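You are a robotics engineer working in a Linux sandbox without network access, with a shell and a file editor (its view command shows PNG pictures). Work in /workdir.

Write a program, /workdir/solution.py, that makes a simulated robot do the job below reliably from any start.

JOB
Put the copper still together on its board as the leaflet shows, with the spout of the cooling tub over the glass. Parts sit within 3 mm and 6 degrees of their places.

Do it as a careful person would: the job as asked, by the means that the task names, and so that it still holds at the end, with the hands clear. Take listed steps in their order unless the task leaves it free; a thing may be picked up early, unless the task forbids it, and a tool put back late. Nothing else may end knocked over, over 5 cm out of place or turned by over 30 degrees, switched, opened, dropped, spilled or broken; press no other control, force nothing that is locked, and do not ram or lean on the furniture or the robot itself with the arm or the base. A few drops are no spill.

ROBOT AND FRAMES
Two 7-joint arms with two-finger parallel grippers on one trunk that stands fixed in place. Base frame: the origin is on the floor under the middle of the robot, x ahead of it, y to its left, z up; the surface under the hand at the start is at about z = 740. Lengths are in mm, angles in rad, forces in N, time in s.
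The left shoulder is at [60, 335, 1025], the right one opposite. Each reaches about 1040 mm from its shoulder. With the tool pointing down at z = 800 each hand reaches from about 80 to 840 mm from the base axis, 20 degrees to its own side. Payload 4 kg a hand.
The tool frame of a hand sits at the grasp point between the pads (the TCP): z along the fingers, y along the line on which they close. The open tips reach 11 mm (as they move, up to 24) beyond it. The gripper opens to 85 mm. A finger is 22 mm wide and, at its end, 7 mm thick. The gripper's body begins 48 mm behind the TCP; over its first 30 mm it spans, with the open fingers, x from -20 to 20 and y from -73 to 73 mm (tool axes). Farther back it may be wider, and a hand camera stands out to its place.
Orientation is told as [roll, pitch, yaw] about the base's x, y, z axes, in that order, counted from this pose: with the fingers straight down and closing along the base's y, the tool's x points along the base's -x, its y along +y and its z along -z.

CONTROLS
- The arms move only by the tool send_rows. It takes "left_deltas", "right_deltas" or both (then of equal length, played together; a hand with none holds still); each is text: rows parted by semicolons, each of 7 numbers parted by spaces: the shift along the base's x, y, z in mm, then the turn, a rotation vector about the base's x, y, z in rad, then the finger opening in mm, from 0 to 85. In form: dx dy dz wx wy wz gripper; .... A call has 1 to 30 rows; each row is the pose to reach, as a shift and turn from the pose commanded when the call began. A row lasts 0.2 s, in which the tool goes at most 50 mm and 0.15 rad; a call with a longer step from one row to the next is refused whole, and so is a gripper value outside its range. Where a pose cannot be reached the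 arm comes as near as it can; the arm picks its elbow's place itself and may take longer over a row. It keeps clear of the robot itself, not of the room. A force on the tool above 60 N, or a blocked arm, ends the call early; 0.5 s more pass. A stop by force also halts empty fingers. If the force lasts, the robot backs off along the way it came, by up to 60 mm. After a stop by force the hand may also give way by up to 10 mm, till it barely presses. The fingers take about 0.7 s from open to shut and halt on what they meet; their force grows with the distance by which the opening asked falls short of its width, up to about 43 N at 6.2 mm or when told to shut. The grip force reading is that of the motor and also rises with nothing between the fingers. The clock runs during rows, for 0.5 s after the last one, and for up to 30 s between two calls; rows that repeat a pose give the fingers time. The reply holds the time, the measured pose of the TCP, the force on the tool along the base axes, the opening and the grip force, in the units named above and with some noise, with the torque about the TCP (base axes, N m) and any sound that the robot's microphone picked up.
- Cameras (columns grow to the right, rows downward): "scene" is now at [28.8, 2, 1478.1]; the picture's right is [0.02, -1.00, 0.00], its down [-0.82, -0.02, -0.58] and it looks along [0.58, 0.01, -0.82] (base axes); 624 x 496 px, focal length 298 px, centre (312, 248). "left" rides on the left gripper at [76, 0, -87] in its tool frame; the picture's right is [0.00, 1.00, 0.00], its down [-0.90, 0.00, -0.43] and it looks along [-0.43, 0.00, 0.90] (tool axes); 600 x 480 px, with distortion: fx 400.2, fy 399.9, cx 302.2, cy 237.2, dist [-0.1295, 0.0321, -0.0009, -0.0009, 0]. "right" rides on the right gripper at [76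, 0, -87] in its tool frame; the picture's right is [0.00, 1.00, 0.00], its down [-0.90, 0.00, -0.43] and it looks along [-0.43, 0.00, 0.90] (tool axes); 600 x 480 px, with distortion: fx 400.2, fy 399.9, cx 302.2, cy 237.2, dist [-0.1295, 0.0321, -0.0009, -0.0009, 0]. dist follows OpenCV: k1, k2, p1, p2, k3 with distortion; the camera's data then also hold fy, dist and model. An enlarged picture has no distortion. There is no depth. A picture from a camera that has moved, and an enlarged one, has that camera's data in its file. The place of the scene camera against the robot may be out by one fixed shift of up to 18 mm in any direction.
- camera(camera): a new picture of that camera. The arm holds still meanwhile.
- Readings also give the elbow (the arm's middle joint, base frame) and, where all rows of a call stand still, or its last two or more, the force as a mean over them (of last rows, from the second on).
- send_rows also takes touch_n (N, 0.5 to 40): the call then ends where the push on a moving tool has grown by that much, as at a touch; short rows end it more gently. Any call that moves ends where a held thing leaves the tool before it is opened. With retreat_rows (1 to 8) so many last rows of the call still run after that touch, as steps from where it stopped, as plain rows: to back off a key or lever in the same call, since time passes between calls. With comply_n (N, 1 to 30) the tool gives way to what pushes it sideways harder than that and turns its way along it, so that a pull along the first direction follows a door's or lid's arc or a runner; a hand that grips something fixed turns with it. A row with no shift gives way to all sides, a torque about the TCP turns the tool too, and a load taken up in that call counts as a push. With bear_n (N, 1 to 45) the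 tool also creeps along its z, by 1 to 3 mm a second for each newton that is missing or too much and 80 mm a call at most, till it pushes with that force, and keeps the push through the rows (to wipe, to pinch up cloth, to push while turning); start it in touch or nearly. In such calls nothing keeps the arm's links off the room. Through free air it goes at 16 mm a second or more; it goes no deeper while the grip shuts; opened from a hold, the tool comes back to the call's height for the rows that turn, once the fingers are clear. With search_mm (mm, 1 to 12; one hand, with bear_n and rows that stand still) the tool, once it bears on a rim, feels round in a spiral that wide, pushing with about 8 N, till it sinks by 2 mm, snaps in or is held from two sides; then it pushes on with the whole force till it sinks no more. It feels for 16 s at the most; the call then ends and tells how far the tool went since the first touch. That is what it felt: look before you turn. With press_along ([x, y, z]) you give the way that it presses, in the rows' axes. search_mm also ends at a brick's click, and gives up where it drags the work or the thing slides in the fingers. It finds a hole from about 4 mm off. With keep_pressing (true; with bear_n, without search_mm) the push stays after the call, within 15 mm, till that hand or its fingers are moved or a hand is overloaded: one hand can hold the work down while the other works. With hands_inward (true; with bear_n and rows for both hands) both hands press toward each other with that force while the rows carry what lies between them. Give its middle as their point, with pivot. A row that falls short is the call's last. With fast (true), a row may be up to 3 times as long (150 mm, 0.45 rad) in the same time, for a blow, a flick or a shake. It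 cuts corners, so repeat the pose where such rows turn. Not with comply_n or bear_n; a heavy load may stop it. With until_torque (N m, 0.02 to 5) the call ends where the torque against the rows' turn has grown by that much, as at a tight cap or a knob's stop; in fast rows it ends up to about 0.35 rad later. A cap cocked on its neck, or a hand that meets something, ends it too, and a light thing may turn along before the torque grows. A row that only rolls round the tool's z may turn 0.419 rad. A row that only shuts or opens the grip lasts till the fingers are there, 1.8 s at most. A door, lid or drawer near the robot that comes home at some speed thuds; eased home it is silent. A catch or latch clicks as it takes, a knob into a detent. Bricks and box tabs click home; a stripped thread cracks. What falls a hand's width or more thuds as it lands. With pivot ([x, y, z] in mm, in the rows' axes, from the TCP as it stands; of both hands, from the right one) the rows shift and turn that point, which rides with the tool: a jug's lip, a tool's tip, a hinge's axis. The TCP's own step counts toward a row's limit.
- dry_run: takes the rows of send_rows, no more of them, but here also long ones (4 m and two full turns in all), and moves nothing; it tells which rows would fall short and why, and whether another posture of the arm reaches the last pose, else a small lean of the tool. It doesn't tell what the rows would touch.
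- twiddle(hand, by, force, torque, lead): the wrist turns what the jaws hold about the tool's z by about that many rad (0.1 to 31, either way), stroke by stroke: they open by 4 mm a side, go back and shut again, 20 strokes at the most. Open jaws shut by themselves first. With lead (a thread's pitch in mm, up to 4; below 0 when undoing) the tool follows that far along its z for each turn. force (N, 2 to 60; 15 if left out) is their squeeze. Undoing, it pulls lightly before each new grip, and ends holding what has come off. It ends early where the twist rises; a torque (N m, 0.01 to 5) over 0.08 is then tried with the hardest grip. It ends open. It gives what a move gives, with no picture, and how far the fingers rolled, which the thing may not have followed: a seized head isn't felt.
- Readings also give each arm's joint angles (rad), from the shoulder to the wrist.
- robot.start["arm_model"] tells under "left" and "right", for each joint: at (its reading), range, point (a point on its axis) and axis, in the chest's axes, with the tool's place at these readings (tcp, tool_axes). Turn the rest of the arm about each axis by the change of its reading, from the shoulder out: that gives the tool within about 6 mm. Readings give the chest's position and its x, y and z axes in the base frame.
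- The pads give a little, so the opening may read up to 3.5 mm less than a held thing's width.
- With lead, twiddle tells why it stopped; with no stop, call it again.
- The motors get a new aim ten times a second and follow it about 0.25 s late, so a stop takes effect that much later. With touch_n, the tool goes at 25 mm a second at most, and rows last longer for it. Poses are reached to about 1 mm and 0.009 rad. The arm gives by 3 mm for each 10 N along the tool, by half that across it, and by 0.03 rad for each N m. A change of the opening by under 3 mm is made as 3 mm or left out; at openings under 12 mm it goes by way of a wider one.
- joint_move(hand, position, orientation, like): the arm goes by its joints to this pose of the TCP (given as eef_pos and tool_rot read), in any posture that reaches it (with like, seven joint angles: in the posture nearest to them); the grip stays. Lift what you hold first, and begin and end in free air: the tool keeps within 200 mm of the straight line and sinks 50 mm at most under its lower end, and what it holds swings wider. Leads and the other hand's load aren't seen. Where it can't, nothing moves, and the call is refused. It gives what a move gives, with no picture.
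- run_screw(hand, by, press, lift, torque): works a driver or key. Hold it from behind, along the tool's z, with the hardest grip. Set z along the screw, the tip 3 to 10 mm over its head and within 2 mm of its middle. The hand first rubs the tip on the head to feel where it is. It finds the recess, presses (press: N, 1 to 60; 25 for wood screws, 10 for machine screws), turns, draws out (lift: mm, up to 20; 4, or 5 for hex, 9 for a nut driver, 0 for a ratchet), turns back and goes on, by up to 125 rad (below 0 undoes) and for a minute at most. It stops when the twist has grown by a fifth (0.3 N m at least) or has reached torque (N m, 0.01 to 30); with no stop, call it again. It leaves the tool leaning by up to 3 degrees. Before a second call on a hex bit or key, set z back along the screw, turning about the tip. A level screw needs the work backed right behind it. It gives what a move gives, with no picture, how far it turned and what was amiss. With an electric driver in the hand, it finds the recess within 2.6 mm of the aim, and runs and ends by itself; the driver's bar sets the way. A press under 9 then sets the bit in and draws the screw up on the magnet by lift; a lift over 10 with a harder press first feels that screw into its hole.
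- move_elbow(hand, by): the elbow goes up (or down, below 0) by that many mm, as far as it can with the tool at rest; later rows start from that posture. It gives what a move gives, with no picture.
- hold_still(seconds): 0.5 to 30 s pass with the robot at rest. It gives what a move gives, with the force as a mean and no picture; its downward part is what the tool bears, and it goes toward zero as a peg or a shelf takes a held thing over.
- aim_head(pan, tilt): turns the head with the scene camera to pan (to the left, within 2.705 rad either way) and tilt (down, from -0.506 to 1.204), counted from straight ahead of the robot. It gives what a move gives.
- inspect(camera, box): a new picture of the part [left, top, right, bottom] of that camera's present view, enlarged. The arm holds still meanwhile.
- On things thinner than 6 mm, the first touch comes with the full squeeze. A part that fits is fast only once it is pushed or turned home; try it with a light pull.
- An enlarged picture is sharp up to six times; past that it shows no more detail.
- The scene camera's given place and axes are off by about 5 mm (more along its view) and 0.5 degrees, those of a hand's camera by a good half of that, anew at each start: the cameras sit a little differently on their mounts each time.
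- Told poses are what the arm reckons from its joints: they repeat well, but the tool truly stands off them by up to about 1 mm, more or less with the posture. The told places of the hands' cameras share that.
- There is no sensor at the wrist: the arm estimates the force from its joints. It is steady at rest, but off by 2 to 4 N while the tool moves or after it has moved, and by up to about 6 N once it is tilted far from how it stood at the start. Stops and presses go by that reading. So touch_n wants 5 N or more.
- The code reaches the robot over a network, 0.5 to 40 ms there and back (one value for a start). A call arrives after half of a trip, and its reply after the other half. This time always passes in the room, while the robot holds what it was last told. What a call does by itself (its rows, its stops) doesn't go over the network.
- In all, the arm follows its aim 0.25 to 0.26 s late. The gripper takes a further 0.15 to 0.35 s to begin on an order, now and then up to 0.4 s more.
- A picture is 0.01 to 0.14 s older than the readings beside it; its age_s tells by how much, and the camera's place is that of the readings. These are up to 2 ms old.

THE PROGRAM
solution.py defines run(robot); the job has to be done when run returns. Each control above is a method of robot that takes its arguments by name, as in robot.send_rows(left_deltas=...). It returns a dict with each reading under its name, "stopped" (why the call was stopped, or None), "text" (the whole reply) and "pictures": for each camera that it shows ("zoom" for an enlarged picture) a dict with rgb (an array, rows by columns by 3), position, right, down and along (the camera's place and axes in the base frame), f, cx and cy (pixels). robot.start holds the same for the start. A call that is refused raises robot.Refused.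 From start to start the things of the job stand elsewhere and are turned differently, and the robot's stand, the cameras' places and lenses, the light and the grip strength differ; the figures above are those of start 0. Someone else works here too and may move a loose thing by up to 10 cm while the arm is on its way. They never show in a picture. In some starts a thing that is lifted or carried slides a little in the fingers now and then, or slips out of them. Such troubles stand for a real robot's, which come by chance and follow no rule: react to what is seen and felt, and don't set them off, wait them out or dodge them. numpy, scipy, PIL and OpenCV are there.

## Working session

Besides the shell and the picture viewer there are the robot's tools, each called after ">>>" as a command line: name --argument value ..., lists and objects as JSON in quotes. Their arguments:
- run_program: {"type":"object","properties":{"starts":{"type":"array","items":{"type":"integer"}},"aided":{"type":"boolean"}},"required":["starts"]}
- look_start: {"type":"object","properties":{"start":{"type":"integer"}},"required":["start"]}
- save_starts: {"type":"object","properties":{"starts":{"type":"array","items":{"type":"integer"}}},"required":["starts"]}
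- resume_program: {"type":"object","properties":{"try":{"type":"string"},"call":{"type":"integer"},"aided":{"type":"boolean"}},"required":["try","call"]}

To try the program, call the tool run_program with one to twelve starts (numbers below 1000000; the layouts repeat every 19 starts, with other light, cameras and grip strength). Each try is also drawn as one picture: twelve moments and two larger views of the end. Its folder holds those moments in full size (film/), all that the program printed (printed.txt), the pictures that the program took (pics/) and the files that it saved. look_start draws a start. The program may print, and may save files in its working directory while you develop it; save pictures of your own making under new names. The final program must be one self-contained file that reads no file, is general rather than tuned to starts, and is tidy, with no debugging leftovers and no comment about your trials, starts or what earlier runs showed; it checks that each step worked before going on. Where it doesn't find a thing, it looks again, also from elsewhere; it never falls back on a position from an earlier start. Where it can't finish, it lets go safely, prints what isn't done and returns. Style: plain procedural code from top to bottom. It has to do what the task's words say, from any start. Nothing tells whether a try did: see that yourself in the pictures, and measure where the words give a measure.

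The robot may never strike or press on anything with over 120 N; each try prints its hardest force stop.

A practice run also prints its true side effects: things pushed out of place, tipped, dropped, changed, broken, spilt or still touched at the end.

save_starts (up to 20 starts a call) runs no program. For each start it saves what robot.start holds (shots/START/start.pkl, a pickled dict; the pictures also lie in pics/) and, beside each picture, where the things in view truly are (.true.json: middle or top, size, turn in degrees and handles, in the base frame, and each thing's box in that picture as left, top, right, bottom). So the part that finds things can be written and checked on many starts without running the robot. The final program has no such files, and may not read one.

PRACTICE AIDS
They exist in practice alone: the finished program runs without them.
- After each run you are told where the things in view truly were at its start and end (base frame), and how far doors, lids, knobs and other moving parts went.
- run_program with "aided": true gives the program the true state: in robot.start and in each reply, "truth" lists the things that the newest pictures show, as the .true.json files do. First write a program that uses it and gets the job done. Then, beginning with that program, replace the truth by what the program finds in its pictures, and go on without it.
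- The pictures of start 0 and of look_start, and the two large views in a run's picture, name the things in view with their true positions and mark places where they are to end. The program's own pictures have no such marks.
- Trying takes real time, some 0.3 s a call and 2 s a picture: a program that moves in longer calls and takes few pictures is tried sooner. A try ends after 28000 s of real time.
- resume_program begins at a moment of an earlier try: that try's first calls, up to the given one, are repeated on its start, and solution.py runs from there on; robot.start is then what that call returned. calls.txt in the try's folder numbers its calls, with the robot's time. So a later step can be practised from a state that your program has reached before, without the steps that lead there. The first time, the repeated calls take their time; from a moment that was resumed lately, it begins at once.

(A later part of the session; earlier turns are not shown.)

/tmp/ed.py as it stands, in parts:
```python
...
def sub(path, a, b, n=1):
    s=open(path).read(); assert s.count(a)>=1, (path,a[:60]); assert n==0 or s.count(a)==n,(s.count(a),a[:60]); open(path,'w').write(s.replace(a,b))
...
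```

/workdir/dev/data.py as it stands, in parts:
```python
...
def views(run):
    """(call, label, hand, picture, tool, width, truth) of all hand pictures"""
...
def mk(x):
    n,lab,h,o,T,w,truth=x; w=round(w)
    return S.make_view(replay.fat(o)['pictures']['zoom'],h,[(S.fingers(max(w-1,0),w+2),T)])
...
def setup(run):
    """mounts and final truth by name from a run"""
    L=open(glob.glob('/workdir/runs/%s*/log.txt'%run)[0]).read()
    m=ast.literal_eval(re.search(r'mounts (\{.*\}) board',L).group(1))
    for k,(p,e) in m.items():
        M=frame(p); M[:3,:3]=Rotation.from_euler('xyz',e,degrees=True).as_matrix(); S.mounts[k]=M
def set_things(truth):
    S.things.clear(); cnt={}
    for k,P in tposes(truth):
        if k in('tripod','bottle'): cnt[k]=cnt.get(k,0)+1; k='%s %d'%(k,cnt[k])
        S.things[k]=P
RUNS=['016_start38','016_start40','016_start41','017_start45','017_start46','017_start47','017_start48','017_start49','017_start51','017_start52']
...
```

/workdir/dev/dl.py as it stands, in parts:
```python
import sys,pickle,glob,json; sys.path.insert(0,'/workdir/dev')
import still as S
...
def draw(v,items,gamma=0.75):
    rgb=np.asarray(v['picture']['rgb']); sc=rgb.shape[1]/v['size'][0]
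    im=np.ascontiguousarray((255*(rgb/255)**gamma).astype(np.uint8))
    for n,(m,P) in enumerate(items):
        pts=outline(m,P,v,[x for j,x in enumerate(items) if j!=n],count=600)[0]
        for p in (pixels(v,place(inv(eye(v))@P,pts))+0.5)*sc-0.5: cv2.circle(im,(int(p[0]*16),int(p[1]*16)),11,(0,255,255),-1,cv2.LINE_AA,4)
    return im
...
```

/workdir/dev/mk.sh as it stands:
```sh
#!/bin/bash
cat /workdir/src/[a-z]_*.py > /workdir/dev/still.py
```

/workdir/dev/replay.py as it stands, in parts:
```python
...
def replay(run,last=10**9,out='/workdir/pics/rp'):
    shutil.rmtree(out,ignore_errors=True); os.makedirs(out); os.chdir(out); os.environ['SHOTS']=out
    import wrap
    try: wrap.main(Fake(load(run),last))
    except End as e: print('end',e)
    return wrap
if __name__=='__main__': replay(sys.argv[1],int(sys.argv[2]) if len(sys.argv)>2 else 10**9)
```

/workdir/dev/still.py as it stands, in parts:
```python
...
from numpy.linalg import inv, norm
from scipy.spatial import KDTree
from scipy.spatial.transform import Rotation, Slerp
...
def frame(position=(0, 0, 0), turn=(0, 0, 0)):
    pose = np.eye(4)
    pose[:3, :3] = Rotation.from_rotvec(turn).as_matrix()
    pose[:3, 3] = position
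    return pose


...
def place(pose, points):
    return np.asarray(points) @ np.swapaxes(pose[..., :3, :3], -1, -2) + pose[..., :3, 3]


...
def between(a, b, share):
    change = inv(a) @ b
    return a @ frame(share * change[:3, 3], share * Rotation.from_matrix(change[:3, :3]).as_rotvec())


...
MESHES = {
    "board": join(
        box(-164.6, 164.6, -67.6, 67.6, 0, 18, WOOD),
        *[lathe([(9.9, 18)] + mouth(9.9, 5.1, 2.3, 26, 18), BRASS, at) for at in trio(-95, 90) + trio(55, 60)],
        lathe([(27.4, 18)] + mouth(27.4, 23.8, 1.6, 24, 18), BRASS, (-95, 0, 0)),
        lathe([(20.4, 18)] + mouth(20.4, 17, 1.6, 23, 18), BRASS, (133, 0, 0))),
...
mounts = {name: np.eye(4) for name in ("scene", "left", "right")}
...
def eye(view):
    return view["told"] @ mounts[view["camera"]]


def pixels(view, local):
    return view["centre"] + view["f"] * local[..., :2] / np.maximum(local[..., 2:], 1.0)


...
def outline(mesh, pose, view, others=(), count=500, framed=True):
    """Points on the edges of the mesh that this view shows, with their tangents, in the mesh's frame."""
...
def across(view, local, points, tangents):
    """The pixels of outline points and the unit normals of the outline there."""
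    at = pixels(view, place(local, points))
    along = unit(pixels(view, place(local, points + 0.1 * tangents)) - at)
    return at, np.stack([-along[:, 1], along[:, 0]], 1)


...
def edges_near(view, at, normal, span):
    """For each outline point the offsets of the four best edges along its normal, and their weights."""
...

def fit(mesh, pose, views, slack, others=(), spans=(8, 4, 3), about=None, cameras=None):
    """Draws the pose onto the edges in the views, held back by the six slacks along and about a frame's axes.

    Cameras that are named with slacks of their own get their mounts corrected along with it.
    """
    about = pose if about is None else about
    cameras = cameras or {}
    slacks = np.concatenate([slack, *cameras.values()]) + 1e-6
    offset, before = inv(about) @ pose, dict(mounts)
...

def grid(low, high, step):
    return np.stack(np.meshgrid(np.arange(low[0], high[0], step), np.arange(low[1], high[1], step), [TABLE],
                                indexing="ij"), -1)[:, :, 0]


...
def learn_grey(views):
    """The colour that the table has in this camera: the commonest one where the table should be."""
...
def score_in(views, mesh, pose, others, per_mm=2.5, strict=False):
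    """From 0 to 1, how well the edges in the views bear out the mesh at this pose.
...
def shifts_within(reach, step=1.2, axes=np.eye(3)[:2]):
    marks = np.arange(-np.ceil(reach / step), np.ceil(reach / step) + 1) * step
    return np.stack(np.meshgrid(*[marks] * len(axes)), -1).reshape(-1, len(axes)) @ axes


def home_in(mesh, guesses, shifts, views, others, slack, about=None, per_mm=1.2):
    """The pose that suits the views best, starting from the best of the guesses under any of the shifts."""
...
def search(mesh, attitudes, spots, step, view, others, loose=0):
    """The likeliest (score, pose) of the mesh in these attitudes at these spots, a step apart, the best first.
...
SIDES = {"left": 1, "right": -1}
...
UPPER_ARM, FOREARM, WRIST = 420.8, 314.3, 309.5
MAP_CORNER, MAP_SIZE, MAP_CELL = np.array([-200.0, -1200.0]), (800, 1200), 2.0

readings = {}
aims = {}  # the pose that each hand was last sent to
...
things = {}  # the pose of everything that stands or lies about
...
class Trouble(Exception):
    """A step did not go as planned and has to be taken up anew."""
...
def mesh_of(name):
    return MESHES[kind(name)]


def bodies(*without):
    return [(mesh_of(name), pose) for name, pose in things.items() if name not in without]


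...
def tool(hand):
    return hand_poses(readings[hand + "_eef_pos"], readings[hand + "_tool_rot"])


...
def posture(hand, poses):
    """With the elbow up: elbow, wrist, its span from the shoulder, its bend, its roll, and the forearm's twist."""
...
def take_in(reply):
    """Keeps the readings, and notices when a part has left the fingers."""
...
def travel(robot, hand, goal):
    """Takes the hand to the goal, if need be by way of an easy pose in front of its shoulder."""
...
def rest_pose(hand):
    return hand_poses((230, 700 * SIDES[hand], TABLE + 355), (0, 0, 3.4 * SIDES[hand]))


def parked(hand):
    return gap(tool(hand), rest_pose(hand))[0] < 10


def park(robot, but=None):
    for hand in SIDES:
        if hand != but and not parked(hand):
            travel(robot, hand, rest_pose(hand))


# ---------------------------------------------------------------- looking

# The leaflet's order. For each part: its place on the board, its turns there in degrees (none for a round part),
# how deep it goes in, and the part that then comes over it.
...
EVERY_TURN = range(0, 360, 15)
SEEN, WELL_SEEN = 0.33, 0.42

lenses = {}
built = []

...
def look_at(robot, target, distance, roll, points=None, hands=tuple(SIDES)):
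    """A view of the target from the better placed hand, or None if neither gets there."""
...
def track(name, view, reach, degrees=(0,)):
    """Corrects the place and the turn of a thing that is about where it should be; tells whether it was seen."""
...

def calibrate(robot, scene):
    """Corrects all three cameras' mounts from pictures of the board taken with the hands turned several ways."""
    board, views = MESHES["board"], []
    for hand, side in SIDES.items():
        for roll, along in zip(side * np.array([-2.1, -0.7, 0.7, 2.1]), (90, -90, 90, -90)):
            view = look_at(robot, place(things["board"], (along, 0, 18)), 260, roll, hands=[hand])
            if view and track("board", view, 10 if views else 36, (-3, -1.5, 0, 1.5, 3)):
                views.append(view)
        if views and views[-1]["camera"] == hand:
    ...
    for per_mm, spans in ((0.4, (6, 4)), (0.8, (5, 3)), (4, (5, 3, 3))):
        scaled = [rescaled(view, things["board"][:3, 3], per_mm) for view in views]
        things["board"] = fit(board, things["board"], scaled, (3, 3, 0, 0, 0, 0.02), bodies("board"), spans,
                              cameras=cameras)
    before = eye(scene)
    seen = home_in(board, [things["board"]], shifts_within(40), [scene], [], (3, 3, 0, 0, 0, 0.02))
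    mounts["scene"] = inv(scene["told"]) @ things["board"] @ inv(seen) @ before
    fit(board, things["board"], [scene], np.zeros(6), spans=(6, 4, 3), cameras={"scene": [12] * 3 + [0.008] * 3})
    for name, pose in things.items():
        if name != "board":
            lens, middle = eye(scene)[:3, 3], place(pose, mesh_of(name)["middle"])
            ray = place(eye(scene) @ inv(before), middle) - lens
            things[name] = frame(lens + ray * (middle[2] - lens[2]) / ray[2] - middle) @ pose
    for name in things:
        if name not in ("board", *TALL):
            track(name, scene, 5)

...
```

View /workdir/pics/m.png

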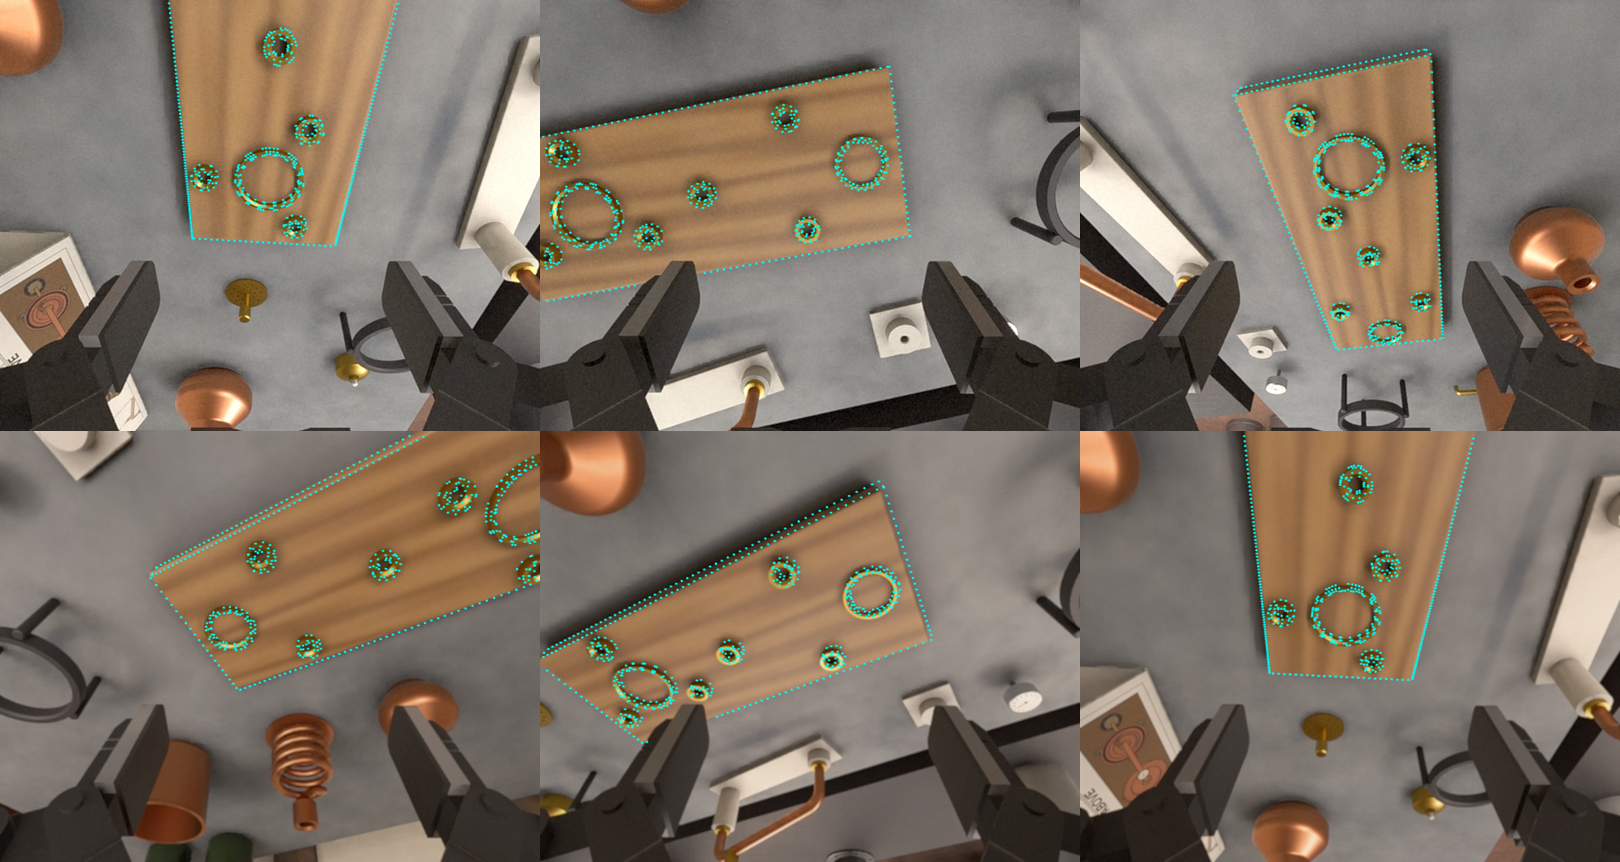

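```bash
cd /workdir && export OMP_NUM_THREADS=1 && cp -r src old/src2 && cat > /tmp/e.py <<'E'
import sys; sys.path.insert(0,'/workdir/dev')
from ed import *
a,b,c,d,e=['/workdir/src/'+n for n in ('a_geometry.py','b_vision.py','c_motion.py','d_looking.py','e_steps.py')]
sub(a,'from scipy.spatial import KDTree','from scipy.optimize import least_squares\nfrom scipy.spatial import KDTree')
between(b,'def fit(','def grid(','''def fit(mesh, pose, views, slack, others=(), spans=(8, 4, 3), about=None):
    """Draws the pose onto the edges in the views, held back by the six slacks along and about a frame's axes."""
    about = pose if about is None else about
    offset, stiffness, change = inv(about) @ pose, (np.array(slack) + 1e-6) ** -2, np.zeros(6)
    for span in spans:
        rows, offsets, weights = [], [], []
        for view in views:
            points, tangents = outline(mesh, pose, view, others)
            if len(points) < 8:
                continue
            to_eye = inv(eye(view)) @ pose
            at, normal = across(view, to_eye, points, tangents)
            local = place(to_eye, points)
            pull = np.c_[normal, -np.sum(normal * local[:, :2], 1) / local[:, 2]] * view["f"] / local[:, 2:]
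            pull = pull @ (to_eye @ inv(offset))[:3, :3]
            rows.append(np.c_[pull, np.cross(place(offset, points), pull)])
            found, weight = edges_near(view, at, normal, span)
            offsets.append(found)
            weights.append(weight)
        if not rows:
            break
        rows, offsets, weights = np.vstack(rows), np.vstack(offsets), np.vstack(weights)
        step = np.zeros(6)
        for width in np.geomspace(span / 2, max(0.8, span / 5), 8):
            miss = offsets - (rows @ step)[:, None]
            trust = weights * np.exp(-0.5 * (miss / width) ** 2)
            trust /= (trust.sum(1, keepdims=True) + 0.15) * (3 * width) ** 2
            step += np.linalg.solve(rows.T @ (rows * trust.sum(1, keepdims=True)) + np.diag(stiffness),
                                    rows.T @ (trust * miss).sum(1) - (change + step) * stiffness)
        change += step
        pose = about @ frame(change[:3], change[3:]) @ offset
    return pose


''')
between(d,'def calibrate(','    for name, pose in things.items():','''def reconcile(sightings):
    """Sets the cameras' mounts and the board's pose so that they agree with each (view, board's pose in it)."""
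    board, first, matches = MESHES["board"], things["board"], []
    for view, pose in sightings:
        pose = fit(board, pose, [view], (4, 4, 4, 0.012, 0.012, 0.012), bodies("board"), (5, 3, 3))
        points = outline(board, pose, view, count=80)[0]
        matches.append((view, points, pixels(view, place(inv(eye(view)) @ pose, points))))
    slacks = np.array([*MOUNT_SLACKS.values(), (30, 30, 0, 0, 0, 0.1)])

    def misses(amounts):
        *changes, shift = [frame(row[:3], row[3:]) for row in amounts.reshape(-1, 6) * slacks]
        mounts.update(zip(MOUNT_SLACKS, changes))
        things["board"] = first @ shift
        return np.concatenate([amounts] + [np.ravel(pixels(view, place(inv(eye(view)) @ first @ shift, points)) - at)
                                           for view, points, at in matches])

    misses(least_squares(misses, np.zeros(slacks.size), loss="soft_l1", f_scale=2).x)


def calibrate(robot, scene):
    """Corrects all three cameras' mounts from pictures of the board taken with the hands turned several ways."""
    sightings, before = [(scene, things["board"])], eye(scene)
    for hand, side in SIDES.items():
        for roll, along in zip(side * np.array([-2.1, -0.7, 0.7, 2.1]), (90, -90, 90, -90)):
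            view = look_at(robot, place(things["board"], (along, 0, 18)), 260, roll, hands=[hand])
            if view and track("board", view, 18 if sightings[1:] else 45, (-3, -1.5, 0, 1.5, 3)):
                sightings.append((view, things["board"]))
        if sightings[-1][0]["camera"] == hand:
            learn_grey([view for view, _ in sightings if view["camera"] == hand])
    if not sightings[1:]:
        raise Trouble("the hands do not see the board")
    reconcile(sightings)
''')
sub(d,'SEEN, WELL_SEEN = 0.33, 0.42\n','''SEEN, WELL_SEEN = 0.33, 0.42
# How far each camera may sit off its told place, along and about its axes.
MOUNT_SLACKS = {"scene": [12] * 3 + [0.008] * 3, "left": [3] * 3 + [0.005] * 3, "right": [3] * 3 + [0.005] * 3}
''')
sub(c,'''            travel(robot, hand, rest_pose(hand))
''','''            travel(robot, hand, rest_pose(hand))
            if np.abs(np.subtract(readings[hand + "_joint angles"], REST_JOINTS)).max() > 1.4:
                take_in(robot.joint_move(hand=hand, position=readings[hand + "_eef_pos"],
                                         orientation=readings[hand + "_tool_rot"], like=REST_JOINTS))
                aims[hand] = tool(hand)
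''')
sub(c,'def park(robot, but=None):\n','def park(robot, but=None):\n    """Takes the hands out of the way, and there an arm that is wound up into its easy posture."""\n')
sub(c,'MAP_CORNER, MAP_SIZE, MAP_CELL =','REST_JOINTS = [-0.9, 0.24, 0.3, 1.45, -0.1, 1.48, 0.95]\nMAP_CORNER, MAP_SIZE, MAP_CELL =')
E
python /tmp/e.py && ./dev/mk.sh && cat > dev/t20.py <<'E'
import sys; sys.path.insert(0,'/workdir/dev')
import replay,pickle,numpy as np
import still as S
from dl import *
run=sys.argv[1]
S.REST_JOINTS=None
import types
def park(robot,but=None):
    for hand in S.SIDES:
        if hand!=but and not S.parked(hand): S.travel(robot,hand,S.rest_pose(hand))
S.park=park
f0=S.reconcile; keep={}
def rc(s):
    f0(s); keep['v']=[v for v,_ in s]; keep['b']=S.things['board']
    print(run,[float(round(S.score_in([v],S.MESHES['board'],S.things['board'],S.bodies('board')),2)) for v in keep['v']])
S.reconcile=rc
replay.replay(run,int(sys.argv[2]))
ims=[draw(v,[(S.MESHES['board'],keep['b'])]) for v in keep['v']]
for k,im in enumerate(ims): cv2.imwrite('/workdir/pics/rp/cal%d.png'%k,im[...,::-1])
E
for s in 54 49 53 52; do python dev/t20.py 018_start$s 57; grep mounts pics/rp/log.txt runs/018_start$s/log.txt -h;  grep "track.*scene" pics/rp/log.txt | sed 's/.*(\(\[[^]]*\]\), [-0-9.]*)$/\1/' | tr '\n' ' '; echo; done
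```

```text
018_start54 [0.67, 0.61, 0.7, 0.62, 0.6, 0.52, 0.53, 0.53]
end at 58: dry_run
mounts {'scene': ([13.6, 30.0, -11.5], [0.2, -0.0, 0.1]), 'left': ([0.1, 2.4, 0.3], [0.4, -0.1, 0.1]), 'right': ([-4.1, -4.4, -0.8], [0.0, -0.1, 0.2])} board ([455.8, -124.7, 740.0], [-0.0, -0.0, -94.2])
mounts {'scene': ([12.0, 31.6, -9.7], [0.3, 0.1, 0.1]), 'left': ([0.0, 1.8, 0.5], [0.2, -0.1, 0.1]), 'right': ([-6.1, -3.9, -1.4], [0.1, 0.1, 0.4])} board ([456.0, -125.0, 740.0], [-0.0, -0.0, -94.2])
[-2.0, -0.9, -0.0] [-1.9, -0.9, 0.0] [1.1, -2.7, -0.0] [1.1, 3.2, 0.0] [2.3, -2.0, 0.0] [1.8, -1.3, -0.0] [-2.4, -1.1, -0.0] [-1.7, -0.8, -0.0] [-1.5, 0.0, -0.0] [-1.9, 0.9, -0.0] [-0.0, 1.2, 0.0] [-2.9, -0.7, 0.0] [1.7, -2.4, 0.0] 
018_start49 [0.68, 0.63, 0.7, 0.73, 0.7, 0.6, 0.67, 0.67, 0.72]
end at 58: dry_run
mounts {'scene': ([6.6, 21.2, -14.5], [0.4, -0.1, 0.1]), 'left': ([-2.6, -1.7, -0.9], [0.0, 0.1, 0.1]), 'right': ([-2.0, -5.6, 3.1], [0.1, 0.1, -0.1])} board ([411.6, -16.8, 740.0], [0.0, -0.0, -88.8])
mounts {'scene': ([6.5, 20.7, -15.1], [0.4, -0.1, 0.0]), 'left': ([-2.4, -1.6, -1.1], [0.0, 0.0, 0.1]), 'right': ([-2.2, -6.3, 3.5], [-0.0, 0.1, 0.0])} board ([411.7, -16.7, 740.0], [0.0, 0.0, -88.8])
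[-1.5, -0.8, -0.0] [-1.3, -0.5, 0.0] [1.5, -2.7, -0.0] [-1.6, 0.2, -0.0] [0.2, -0.9, 0.0] [-0.6, -0.3, -0.0] [-1.8, -0.6, -0.0] [-0.6, -1.0, -0.0] [-1.6, -0.3, 0.0] [-1.6, -0.3, 0.0] [-1.8, -0.3, 0.0] [0.6, -1.0, -0.0] [-0.3, -2.7, 0.0] 
018_start53 [0.68, 0.61, 0.71, 0.67, 0.67, 0.62, 0.7, 0.64, 0.65]
end at 58: send_rows
mounts {'scene': ([8.3, 6.4, 3.0], [0.1, 0.0, 0.3]), 'left': ([-2.4, -3.0, 2.0], [0.1, -0.2, 0.0]), 'right': ([1.4, 1.1, -3.4], [0.0, 0.1, 0.1])} board ([547.7, 23.5, 740.0], [0.0, -0.0, -171.6])
mounts {'scene': ([7.3, 9.8, 5.8], [0.3, 0.1, 0.2]), 'left': ([-1.5, -2.4, 1.8], [0.2, -0.4, 0.0]), 'right': ([0.9, 1.9, -3.5], [0.2, 0.1, 0.2])} board ([547.7, 23.5, 740.0], [0.0, -0.0, -171.6])
[-1.9, 0.0, -0.0] [-2.1, -0.7, 0.0] [-1.7, -3.1, 0.0] [1.5, 3.5, 0.0] [-0.5, -1.8, -0.0] [1.0, 1.3, 0.0] [-1.0, 0.1, -0.0] [-0.5, 2.4, -0.0] [-1.8, -2.2, -0.0] [0.2, 4.7, -0.0] [-1.5, 1.1, 0.0] [0.1, 0.9, 0.0] [-2.4, -2.3, -0.0] 
018_start52 [0.66, 0.63, 0.66, 0.73, 0.71, 0.64, 0.64, 0.73, 0.64]
end at 58: dry_run
mounts {'scene': ([-3.6, 15.3, -5.4], [1.1, -0.1, 0.1]), 'left': ([-3.3, 1.2, -0.5], [-1.0, -0.0, -0.4]), 'right': ([-1.4, 0.6, -2.8], [0.1, -0.3, 0.3])} board ([429.5, -65.6, 740.0], [-0.0, -0.0, 91.4])
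mounts {'scene': ([-4.8, 7.1, -5.0], [0.5, 0.0, 0.1]), 'left': ([-3.2, 1.2, -0.7], [-1.0, -0.1, -0.5]), 'right': ([-1.9, 0.1, -3.0], [0.0, -0.2, 0.3])} board ([429.5, -65.7, 740.0], [-0.0, -0.0, 91.4])
[-2.1, -1.3, -0.0] [-1.8, -0.8, 0.0] [-2.5, -1.2, -0.0] [-1.0, -0.2, -0.0] [0.6, -1.8, -0.0] [-0.4, -0.0, -0.0] [-2.4, -1.3, -0.0] [-1.5, -1.5, 0.0] [-1.9, 0.2, 0.0] [-0.0, -0.2, -0.0] [-1.7, -1.1, -0.0] [-1.9, -0.9, 0.0] [0.4, -2.0, 0.0] 
```

```bash
cd /workdir && export OMP_NUM_THREADS=1 && cat dev/data.py dev/t13.py | head -90; ls runs | tr '\n' ' '; grep -h "coil" runs/018_start4[039]/log.txt | grep -v "^  #" | cut -c1-200
```

```text
from dl import *
import replay,re,ast
def views(run):
    """(call, label, hand, picture, tool, width, truth) of all hand pictures"""
    rec=replay.load(run); rd=dict(rec[0][2]); out=[]
    L=open(glob.glob('/workdir/runs/%s*/log.txt'%run)[0]).read().split('\n'); lab={}
    for l in L:
        m=re.match(r'#(\d+) (track|inhand|still|PLACED|seek) ?([a-z ]+?\d?)? (left|right|\d)',l)
        if m: lab.setdefault(int(m.group(1)),(m.group(2),(m.group(3) or '').strip()))
    for n,(k,kw,o) in enumerate(rec):
        rd.update({a:b for a,b in o.items() if a not in('pictures','truth')})
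        if k=='inspect' and kw['camera']!='scene':
            h=kw['camera']; out.append((n,lab.get(n,('','')),h,o,hand_poses(rd[h+'_eef_pos'],rd[h+'_tool_rot']),rd[h+'_gripper_width'],o.get('truth')))
    return out
def mk(x):
    n,lab,h,o,T,w,truth=x; w=round(w)
    return S.make_view(replay.fat(o)['pictures']['zoom'],h,[(S.fingers(max(w-1,0),w+2),T)])
def tposes(truth): return [tp(t) for t in truth if KIND.get(t['name'],t['name']) in MESHES]
def setup(run):
    """mounts and final truth by name from a run"""
    L=open(glob.glob('/workdir/runs/%s*/log.txt'%run)[0]).read()
    m=ast.literal_eval(re.search(r'mounts (\{.*\}) board',L).group(1))
    for k,(p,e) in m.items():
        M=frame(p); M[:3,:3]=Rotation.from_euler('xyz',e,degrees=True).as_matrix(); S.mounts[k]=M
def set_things(truth):
    S.things.clear(); cnt={}
    for k,P in tposes(truth):
        if k in('tripod','bottle'): cnt[k]=cnt.get(k,0)+1; k='%s %d'%(k,cnt[k])
        S.things[k]=P
RUNS=['016_start38','016_start40','016_start41','017_start45','017_start46','017_start47','017_start48','017_start49','017_start51','017_start52']
def greys_of(run):
    xs=[x for x in views(run) if x[1]==('track','board')]
    for h in SIDES: S.learn_grey([mk(x) for x in xs if x[2]==h])
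from data import *
H=helix(29.1,4,8.1,60.3); R=tube([(29.1, 0, 60.3), (8.8, 8.1, 65.3), (0, 0, 78)], 4.4, COPPER, UP)
marks={'riser':join(R),'q':join(tube(H[-4:],4.4,COPPER,UP),R),'top':join(tube(H[-22:],4.4,COPPER,UP),R),'all':join(tube(H,4.4,COPPER,UP),R)}
for run in RUNS[int(sys.argv[1])::2]:
    setup(run)
    xs=[x for x in views(run) if x[1][1]=='coil' and x[1][0] in('track','PLACED')]
    for x in xs[:1]+xs[-1:]:
        n,(what,name),h,o,T,w,truth=x
        set_things(truth); v=mk(x); m=MESHES['coil']; Q=S.things['coil']; oth=[b for b in S.bodies('coil') if gap(b[1],Q)[0]<100]
        P=home_in(m,[Q@spin(2.0)],shifts_within(4),[v],oth,(3,3,0,0,0,.0))@spin(-2.0)
        d=np.arange(-180,180,3); out=''
        for k,mark in marks.items():
          for pm in (3.5,):
            sc=np.array([score_in([v],mark,P@spin(a),[(m,P@spin(a))]+oth,pm) for a in np.radians(d)]); b=sc.argmax()
            out+=' | %s %4d %.2f/%.2f'%(k,d[b],sc[b],sc[np.abs((d-d[b]+180)%360-180)>24].max())
        cam=place(inv(Q),eye(v)[:3,3])
        print(run[-2:],what[:3],'cam %4.0f'%np.degrees(np.arctan2(cam[1],cam[0])),out)
002_start8 003_start15 004_start8 005_start3 006_start12 007_start12 008_start8 009_start11 010_start14 010_start6 011_start0 011_start1 011_start2 011_start6 012_start22 012_start23 012_start24 012_start26 012_start27 012_start28 012_start29 012_start30 012_start31 012_start32 012_start34 012_start36 013_start38 014_start38 015_start38 016_start38 016_start39 016_start40 016_start41 016_start42 016_start43 017_start38 017_start39 017_start42 017_start44 017_start45 017_start46 017_start47 017_start48 017_start49 017_start50 017_start51 017_start52 018_start40 018_start43 018_start49 018_start52 018_start53 018_start54 019_start55 019_start56 #16 seek coil scene True 0.59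 ([605.9, -91.4, 740.0], [-0.0, 0.0, 1.3])
#52 track coil scene True 0.61 ([604.9, -81.2, 740.0], [-0.0, 0.0, 1.4]) ([1.9, -0.2, -0.0], -120.0)
   mark coil False 0.43/0.42 ([1.4, 0.3, -0.0], -12.0)
   mark coil False 0.45/0.44 ([1.3, 0.4, -0.0], 34.0)
   mark coil False 0.45/0.43 ([1.0, 0.3, -0.0], -5.0)
#357 examine coil True 3 views [np.float64(0.53), np.float64(0.58), np.float64(0.57)] ([604.0, -80.7, 740.0], [-0.0, -0.0, 116.3]) ([1.0, 0.3, -0.0], -5.0) off 
#357 PLAN coil 0 right 24 depth 69.4 tipz 78.0 lean [0.0, 0.0] span/bend/roll/twist [[614.0, 462.0], [1.1, 0.9], [-1.3, 1.3], [0.0, 0.0]]  0.4s
#361 track coil right True 0.66 ([603.6, -81.1, 740.0], [-0.0, 0.0, 116.6]) ([0.6, -0.1, -0.0], -4.0)
#365 track coil right True 0.63 ([603.7, -81.1, 740.0], [-0.0, 0.0, 116.2]) ([0.7, -0.1, -0.0], -5.0)
#372 inhand coil 0.68 change ([0.2, 0.1, -0.9], [0.1, 0.1, -0.1]) ([0.5, -0.5, 0.6], -5.0)
#372 PLAN coil 0 right 24 depth 69.4 tipz 76.9 lean [0.01, 0.01] span/bend/roll/twist [[619.0, 460.0], [1.1, 0.9], [-1.3, 1.3], [-0.0, -0.0]]  0.0s
#377 inhand coil 0.66 change ([-0.2, 0.9, 0.1], [-0.0, -0.0, 0.0]) ([0.9, 1.2, 1.5], -5.0)
#387 PUT coil
#389 examine coil True 1 views [np.float64(0.51)] ([400.4, -96.8, 816.7], [-0.0, 0.0, -87.9]) ([0.4, 0.2, 0.7], -5.0) off ([0.6, -0.0, 0.0], [-0.0, -0.0, -0.4])
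VERDICT ok burn 1.3/0 trip 0.7/1 trip 0.4/0 boil 2.1/0 siev 2.0/0 head 1.8/0 glas 0.6/0 tub 1.0/1 coil 0.7/5 neck 1.4/0 ther 1.0/1 rss 335 t 547
#18 seek coil scene True 0.58 ([617.5, -148.3, 740.0], [0.0, 0.0, 0.0])
#54 track coil scene True 0.62 ([620.7, -146.7, 740.0], [0.0, 0.0, 0.2]) ([0.7, -0.7, -0.0], 60.0)
   mark coil False 0.45/0.43 ([1.6, -0.7, 0.0], -94.0)
   mark coil False 0.53/0.48 ([1.2, -0.6, -0.0], 1.0)
   mark coil False 0.53/0.51 ([1.1, -0.6, -0.0], 21.0)
#369 examine coil True 3 views [np.float64(0.57), np.float64(0.55), np.float64(0.62)] ([621.1, -146.6, 740.0], [0.0, 0.0, -38.9]) ([1.1, -0.6, -0.0], 21.0) off 
#369 PLAN coil 0 right 24 depth 69.4 tipz 78.0 lean [0.0, 0.0] span/bend/roll/twist [[605.0, 585.0], [1.1, 1.2], [-0.2, -1.5], [0.0, -0.0]]  0.4s
#373 track coil right True 0.63 ([621.4, -146.7, 740.0], [0.0, -0.0, -39.0]) ([1.4, -0.7, 0.0], 21.0)
#377 track coil right True 0.59 ([621.2, -146.8, 740.0], [0.0, -0.0, -39.0]) ([1.2, -0.8, 0.0], 21.0)
#384 inhand coil 0.65 change ([0.3, -0.0, -0.5], [-0.0, 0.0, 0.1]) ([0.6, -0.2, 0.3], 21.0)
#384 PLAN coil 0 right 24 depth 69.4 tipz 77.5 lean [0.0, 0.0] span/bend/roll/twist [[610.0, 584.0], [1.1, 1.2], [-0.2, -1.5], [0.0, 0.0]]  0.1s
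#389 inhand coil 0.55 change ([-0.0, -0.4, 0.6], [0.0, -0.2, 0.5]) ([1.2, -0.7, 1.1], 22.0)
#399 PUT coil
#401 examine coil True 1 views [np.float64(0.52)] ([473.8, 24.7, 816.7], [-0.0, 0.0, -88.6]) ([0.8, -0.3, 0.7], 22.0) off ([-0.3, -0.6, -0.0], [-0.0, 0.0, -0.0])
VERDICT BAD ['coil'] burn 0.3/0 trip 0.4/1 trip 1.1/1 boil 1.7/0 siev 1.4/0 head 1.2/0 glas 1.7/0 tub 0.7/0 coil 0.7/22 neck 1.8/1 ther 1.1/2 rss 345 t 580
#18 seek coil scene True 0.61 ([616.3, -84.1, 740.0], [0.0, -0.0, -178.0])
#54 track coil scene True 0.62 ([599.4, -88.9, 740.0], [0.0, -0.0, -177.7]) ([0.4, -0.9, 0.0], -126.0)
   mark coil False 0.41/0.39 ([-0.9, -0.6, -0.0], 14.0)
   mark coil False 0.51/0.48 ([-1.3, -0.6, -0.0], 15.0)
   mark coil False 0.50/0.44 ([-1.2, -0.7, -0.0], 10.0)
#383 examine coil True 3 views [np.float64(0.5), np.float64(0.58), np.float64(0.58)] ([597.8, -88.7, 740.0], [-0.0, 0.0, -41.6]) ([-1.2, -0.7, -0.0], 10.0) off 
#383 PLAN coil 0 right 24 depth 69.4 tipz 78.0 lean [0.0, 0.0] span/bend/roll/twist [[605.0, 485.0], [1.1, 1.0], [-0.4, -1.4], [0.0, -0.0]]  0.6s
#387 track coil right True 0.60 ([598.2, -88.4, 740.0], [0.0, -0.0, -42.4]) ([-0.8, -0.4, 0.0], 10.0)
#391 track coil right True 0.55 ([597.9, -88.3, 740.0], [0.0, -0.0, -43.2]) ([-1.1, -0.3, 0.0], 9.0)
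#398 inhand coil 0.63 change ([0.1, -0.7, -0.2], [-0.2, 0.1, 0.2]) ([-0.0, -0.0, 0.2], 9.0)
#398 PLAN coil 0 right 24 depth 69.4 tipz 77.8 lean [0.0, 0.0] span/bend/roll/twist [[610.0, 484.0], [1.1, 1.0], [-0.4, -1.4], [0.0, 0.0]]  0.1s
#402 inhand coil 0.53 change ([0.5, 0.3, -0.4], [-0.2, -0.0, 0.1]) ([-0.1, -0.7, 1.0], 8.0)
#412 PUT coil
#414 examine coil True 1 views [np.float64(0.42)] ([413.1, -72.0, 816.7], [-0.0, -0.0, -88.3]) ([0.1, -0.0, 0.7], 9.0) off ([0.2, 0.4, -0.0], [-0.0, 0.0, 0.6])
VERDICT BAD ['coil'] burn 1.0/0 trip 0.5/0 trip 0.9/0 boil 1.2/0 siev 1.2/0 head 1.3/0 glas 1.2/0 tub 1.6/0 coil 1.6/8 neck 1.8/1 ther 1.3/1 rss 349 t 632
```

```bash
cd /workdir && export OMP_NUM_THREADS=1 && cat > dev/t21.py <<'E'
"""coil dataset"""
from data import *
out=[]
for run in ['018_start40','018_start43','018_start49','018_start52','018_start53']+RUNS:
    L=open(glob.glob('/workdir/runs/%s*/log.txt'%run)[0]).read()
    setup(run); xs={x[0]:x for x in views(run)}
    calls=[]
    m=re.search(r'#(\d+) examine coil True (\d) views',L)
    if m:
        n=int(m.group(1)); calls+=[('ex',k) for k in [k for k in xs if k<=n][-int(m.group(2)):]]
    calls+=[('tr',int(k)) for k in re.findall(r'#(\d+) track coil (?:left|right) True',L)[:2]]
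    calls+=[('ih',int(k)) for k in re.findall(r'#(\d+) inhand coil',L)[:2]]
    for lab,n in calls:
        if n not in xs: continue
        x=xs[n]
        if not x[6]: continue
        set_things(x[6])
        if 'coil' not in S.things: continue
        v=mk(x); Q=S.things['coil']; mm=MESHES['coil']
        oth={k:P for k,P in S.things.items() if k!='coil' and gap(P,Q)[0]<200}
        P=home_in(mm,[Q],shifts_within(3),[v],[(mesh_of(k),p) for k,p in oth.items()],(3,3,3*(lab=='ih'),.02*(lab=='ih'),.02*(lab=='ih'),0))
        cam=place(inv(P),eye(v)[:3,3])
        print(run,lab,n,(P-Q)[:3,3],'az %.0f el %.0f'%(np.degrees(np.arctan2(cam[1],cam[0])),np.degrees(np.arctan2(cam[2]-60,norm(cam[:2])))),'px/mm %.1f'%(v['f']/norm(cam-[0,0,60])))
        out.append(dict(run=run,lab=lab,x=x[:6]+(None,),P=P,oth=oth,mount=S.mounts[x[2]].copy(),az=np.degrees(np.arctan2(cam[1],cam[0]))))
pickle.dump(out,open('/workdir/dev/coil.pkl','wb'))
E
cd dev && python t21.py | cut -c1-100 | head -40
```

```text
018_start40 ex 348 [1.3 0.2 0. ] az -93 el 71 px/mm 1.9
018_start40 ex 352 [1.19 0.39 0.  ] az 28 el 59 px/mm 2.0
018_start40 ex 357 [0.84 0.41 0.  ] az 149 el 59 px/mm 2.5
018_start40 tr 361 [0.55 0.04 0.  ] az -170 el 67 px/mm 4.3
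018_start40 tr 365 [0.58 0.01 0.  ] az -170 el 59 px/mm 4.1
018_start40 ih 372 [ 0.36 -0.44  0.82] az -170 el 59 px/mm 4.0
018_start40 ih 377 [1.02 0.87 0.88] az -170 el 59 px/mm 4.0
018_start43 ex 360 [ 1.25 -0.76  0.  ] az 76 el 71 px/mm 2.1
018_start43 ex 364 [ 1.18 -0.51  0.  ] az -165 el 59 px/mm 1.9
018_start43 ex 369 [ 0.76 -0.38  0.  ] az -44 el 59 px/mm 2.1
018_start43 tr 373 [ 1.26 -0.77  0.  ] az 67 el 67 px/mm 4.3
018_start43 tr 377 [ 1.19 -0.8   0.  ] az 67 el 60 px/mm 4.1
018_start43 ih 384 [ 0.64 -0.21  0.61] az 67 el 60 px/mm 4.1
018_start43 ih 389 [ 0.99 -0.55  1.19] az 69 el 60 px/mm 4.1
018_start49 ex 374 [-0.76 -0.49  0.  ] az 83 el 70 px/mm 1.9
018_start49 ex 378 [-1.78 -0.42  0.  ] az -157 el 58 px/mm 2.0
018_start49 ex 383 [-1.1  -1.03  0.  ] az -37 el 58 px/mm 2.5
018_start49 tr 387 [-0.69 -0.42  0.  ] az 57 el 65 px/mm 4.2
018_start49 tr 391 [-0.91 -0.29  0.  ] az 56 el 57 px/mm 3.9
018_start49 ih 398 [ 0.29 -0.05  0.93] az 55 el 57 px/mm 3.9
018_start49 ih 402 [-0.03 -0.75  1.37] az 54 el 57 px/mm 3.9
018_start52 ex 380 [-0.44  0.04  0.  ] az -100 el 71 px/mm 2.1
018_start52 ex 384 [-0.48 -0.07  0.  ] az 18 el 59 px/mm 1.9
018_start52 ex 389 [-0.48 -0.19  0.  ] az 124 el 59 px/mm 1.9
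018_start52 tr 393 [-0.31  0.29  0.  ] az -95 el 67 px/mm 4.3
018_start52 tr 397 [-0.49  0.57  0.  ] az -95 el 60 px/mm 4.0
018_start52 ih 404 [-0.26  0.2   1.27] az -97 el 60 px/mm 4.1
018_start52 ih 408 [-0.49  0.48  1.92] az -96 el 60 px/mm 4.0
018_start53 ex 396 [-0.56 -0.56  0.  ] az -142 el 71 px/mm 2.1
018_start53 ex 400 [-1.01 -1.17  0.  ] az -20 el 59 px/mm 1.9
018_start53 ex 405 [-0.34 -1.3   0.  ] az 99 el 59 px/mm 2.1
018_start53 tr 409 [-0.44 -0.21  0.  ] az 154 el 67 px/mm 4.3
018_start53 tr 413 [-0.21  0.01  0.  ] az 153 el 60 px/mm 4.1
018_start53 ih 420 [-0.22 -0.45  1.14] az 153 el 60 px/mm 4.1
018_start53 ih 425 [ 0.12 -0.14  1.13] az 153 el 60 px/mm 4.1
016_start38 tr 336 [-1.27 -1.59  0.  ] az 62 el 71 px/mm 4.5
016_start38 tr 336 [-1.27 -1.59  0.  ] az 62 el 71 px/mm 4.5
016_start38 ih 351 [-0.78 -0.8   0.69] az 121 el 62 px/mm 4.2
016_start38 ih 356 [-0.21 -1.07  2.16] az 121 el 62 px/mm 4.1
016_start41 tr 355 [0.02 0.07 0.  ] az -86 el 71 px/mm 4.4
```

```bash
cd /workdir/dev && export OMP_NUM_THREADS=1 && cat > t22.py <<'E'
from data import *
D=pickle.load(open('/workdir/dev/coil.pkl','rb'))
def load(d):
    S.mounts[d['x'][2]]=d['mount']; return mk(d['x'])
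def crop(v,P,items,size=400,half=48,z=55):
    c=place(inv(eye(v)),place(P,[0,0,z])); at=pixels(v,c); s=size/(2*half*v['f']/c[2])
    M=np.array([[s,0,size/2-s*at[0]],[0,s,size/2-s*at[1]]])
    im=cv2.warpAffine(np.ascontiguousarray(v['picture']['rgb']),M,(size,size),flags=cv2.INTER_CUBIC)
    im=np.ascontiguousarray((255*(im/255)**0.8).astype(np.uint8))
    for m,Q in items:
        pts=outline(m,Q,v,count=500)[0]
        for p in (pixels(v,place(inv(eye(v))@Q,pts))-at)*s+size/2: cv2.circle(im,(int(p[0]*16),int(p[1]*16)),11,(0,255,255),-1,cv2.LINE_AA,4)
    return im
if __name__=='__main__':
    ks=[int(a) for a in sys.argv[1:]]; rows=[[],[]]
    for k in ks:
        d=D[k]; v=load(d)
        rows[0].append(crop(v,d['P'],[])); rows[1].append(crop(v,d['P'],[(MESHES['coil'],d['P'])]))
        cv2.putText(rows[0][-1],'%d az %.0f'%(k,d['az']),(4,16),0,0.55,(255,255,0),2)
    cv2.imwrite('/workdir/pics/m.png',np.vstack([np.hstack(r) for r in rows])[...,::-1])
E
python t22.py 1 10 24 31
```

```text
(no output)
```

View /workdir/pics/m.png

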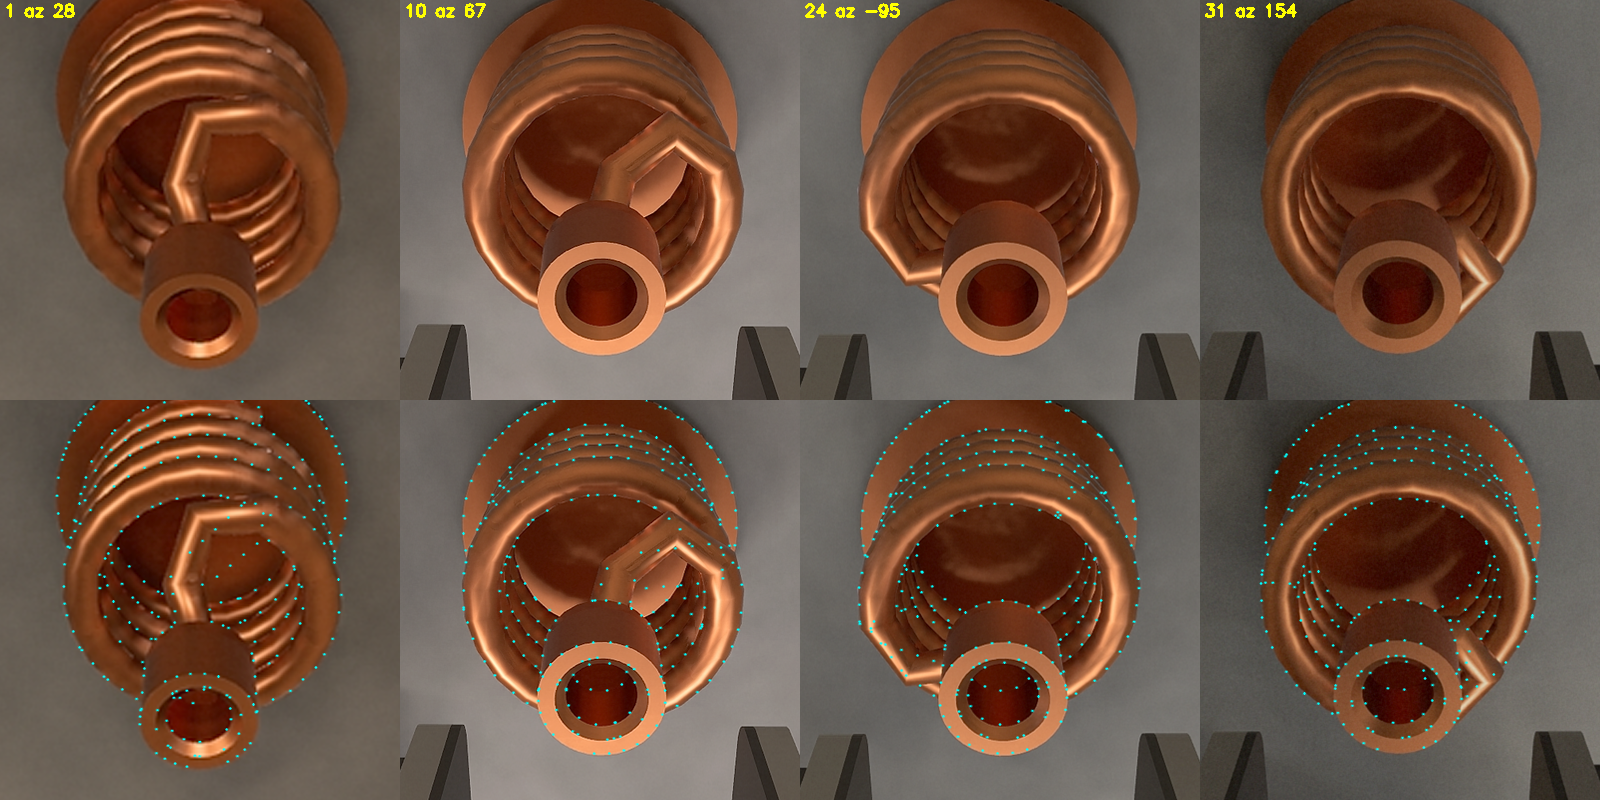

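```bash
cd /workdir/dev && export OMP_NUM_THREADS=1 && cat > /tmp/a.py <<'E'
import sys; sys.path.insert(0,'/workdir/dev')
from t22 import *
print([(k,d['lab'],int(d['az'])) for k,d in enumerate(D)])
ks=[1,9,16,22,29,10,17,7]
ims=[]
for k in ks:
    d=D[k]; v=load(d); im=crop(v,d['P'],[],half=38,z=68)
    cv2.putText(im,'%d az %.0f'%(k,d['az']),(4,16),0,0.55,(255,255,0),2)
    for x in range(0,400,50):
        for y in range(0,400,50): cv2.circle(im,(x,y),1,(0,255,0),-1)
    ims.append(im)
cv2.imwrite('/workdir/pics/m.png',np.vstack([np.hstack(ims[:4]),np.hstack(ims[4:])])[...,::-1])
E
python /tmp/a.py
```

```text
[(0, 'ex', -92), (1, 'ex', 27), (2, 'ex', 148), (3, 'tr', -170), (4, 'tr', -169), (5, 'ih', -170), (6, 'ih', -170), (7, 'ex', 75), (8, 'ex', -164), (9, 'ex', -44), (10, 'tr', 67), (11, 'tr', 67), (12, 'ih', 67), (13, 'ih', 68), (14, 'ex', 82), (15, 'ex', -157), (16, 'ex', -37), (17, 'tr', 56), (18, 'tr', 56), (19, 'ih', 54), (20, 'ih', 54), (21, 'ex', -100), (22, 'ex', 18), (23, 'ex', 123), (24, 'tr', -94), (25, 'tr', -95), (26, 'ih', -96), (27, 'ih', -96), (28, 'ex', -142), (29, 'ex', -20), (30, 'ex', 98), (31, 'tr', 153), (32, 'tr', 152), (33, 'ih', 152), (34, 'ih', 152), (35, 'tr', 61), (36, 'tr', 61), (37, 'ih', 120), (38, 'ih', 120), (39, 'tr', -85), (40, 'tr', -85), (41, 'ih', -30), (42, 'ih', -30), (43, 'tr', -95), (44, 'tr', -95), (45, 'ih', -134), (46, 'ih', -134), (47, 'tr', -91), (48, 'tr', -91), (49, 'ih', -166), (50, 'ih', -166), (51, 'tr', 121), (52, 'tr', 121), (53, 'ih', 136), (54, 'ih', 137), (55, 'tr', -145), (56, 'tr', -145), (57, 'ih', 93), (58, 'ih', 93), (59, 'tr', -108), (60, 'tr', -108), (61, 'ih', -161), (62, 'ih', -161)]
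```

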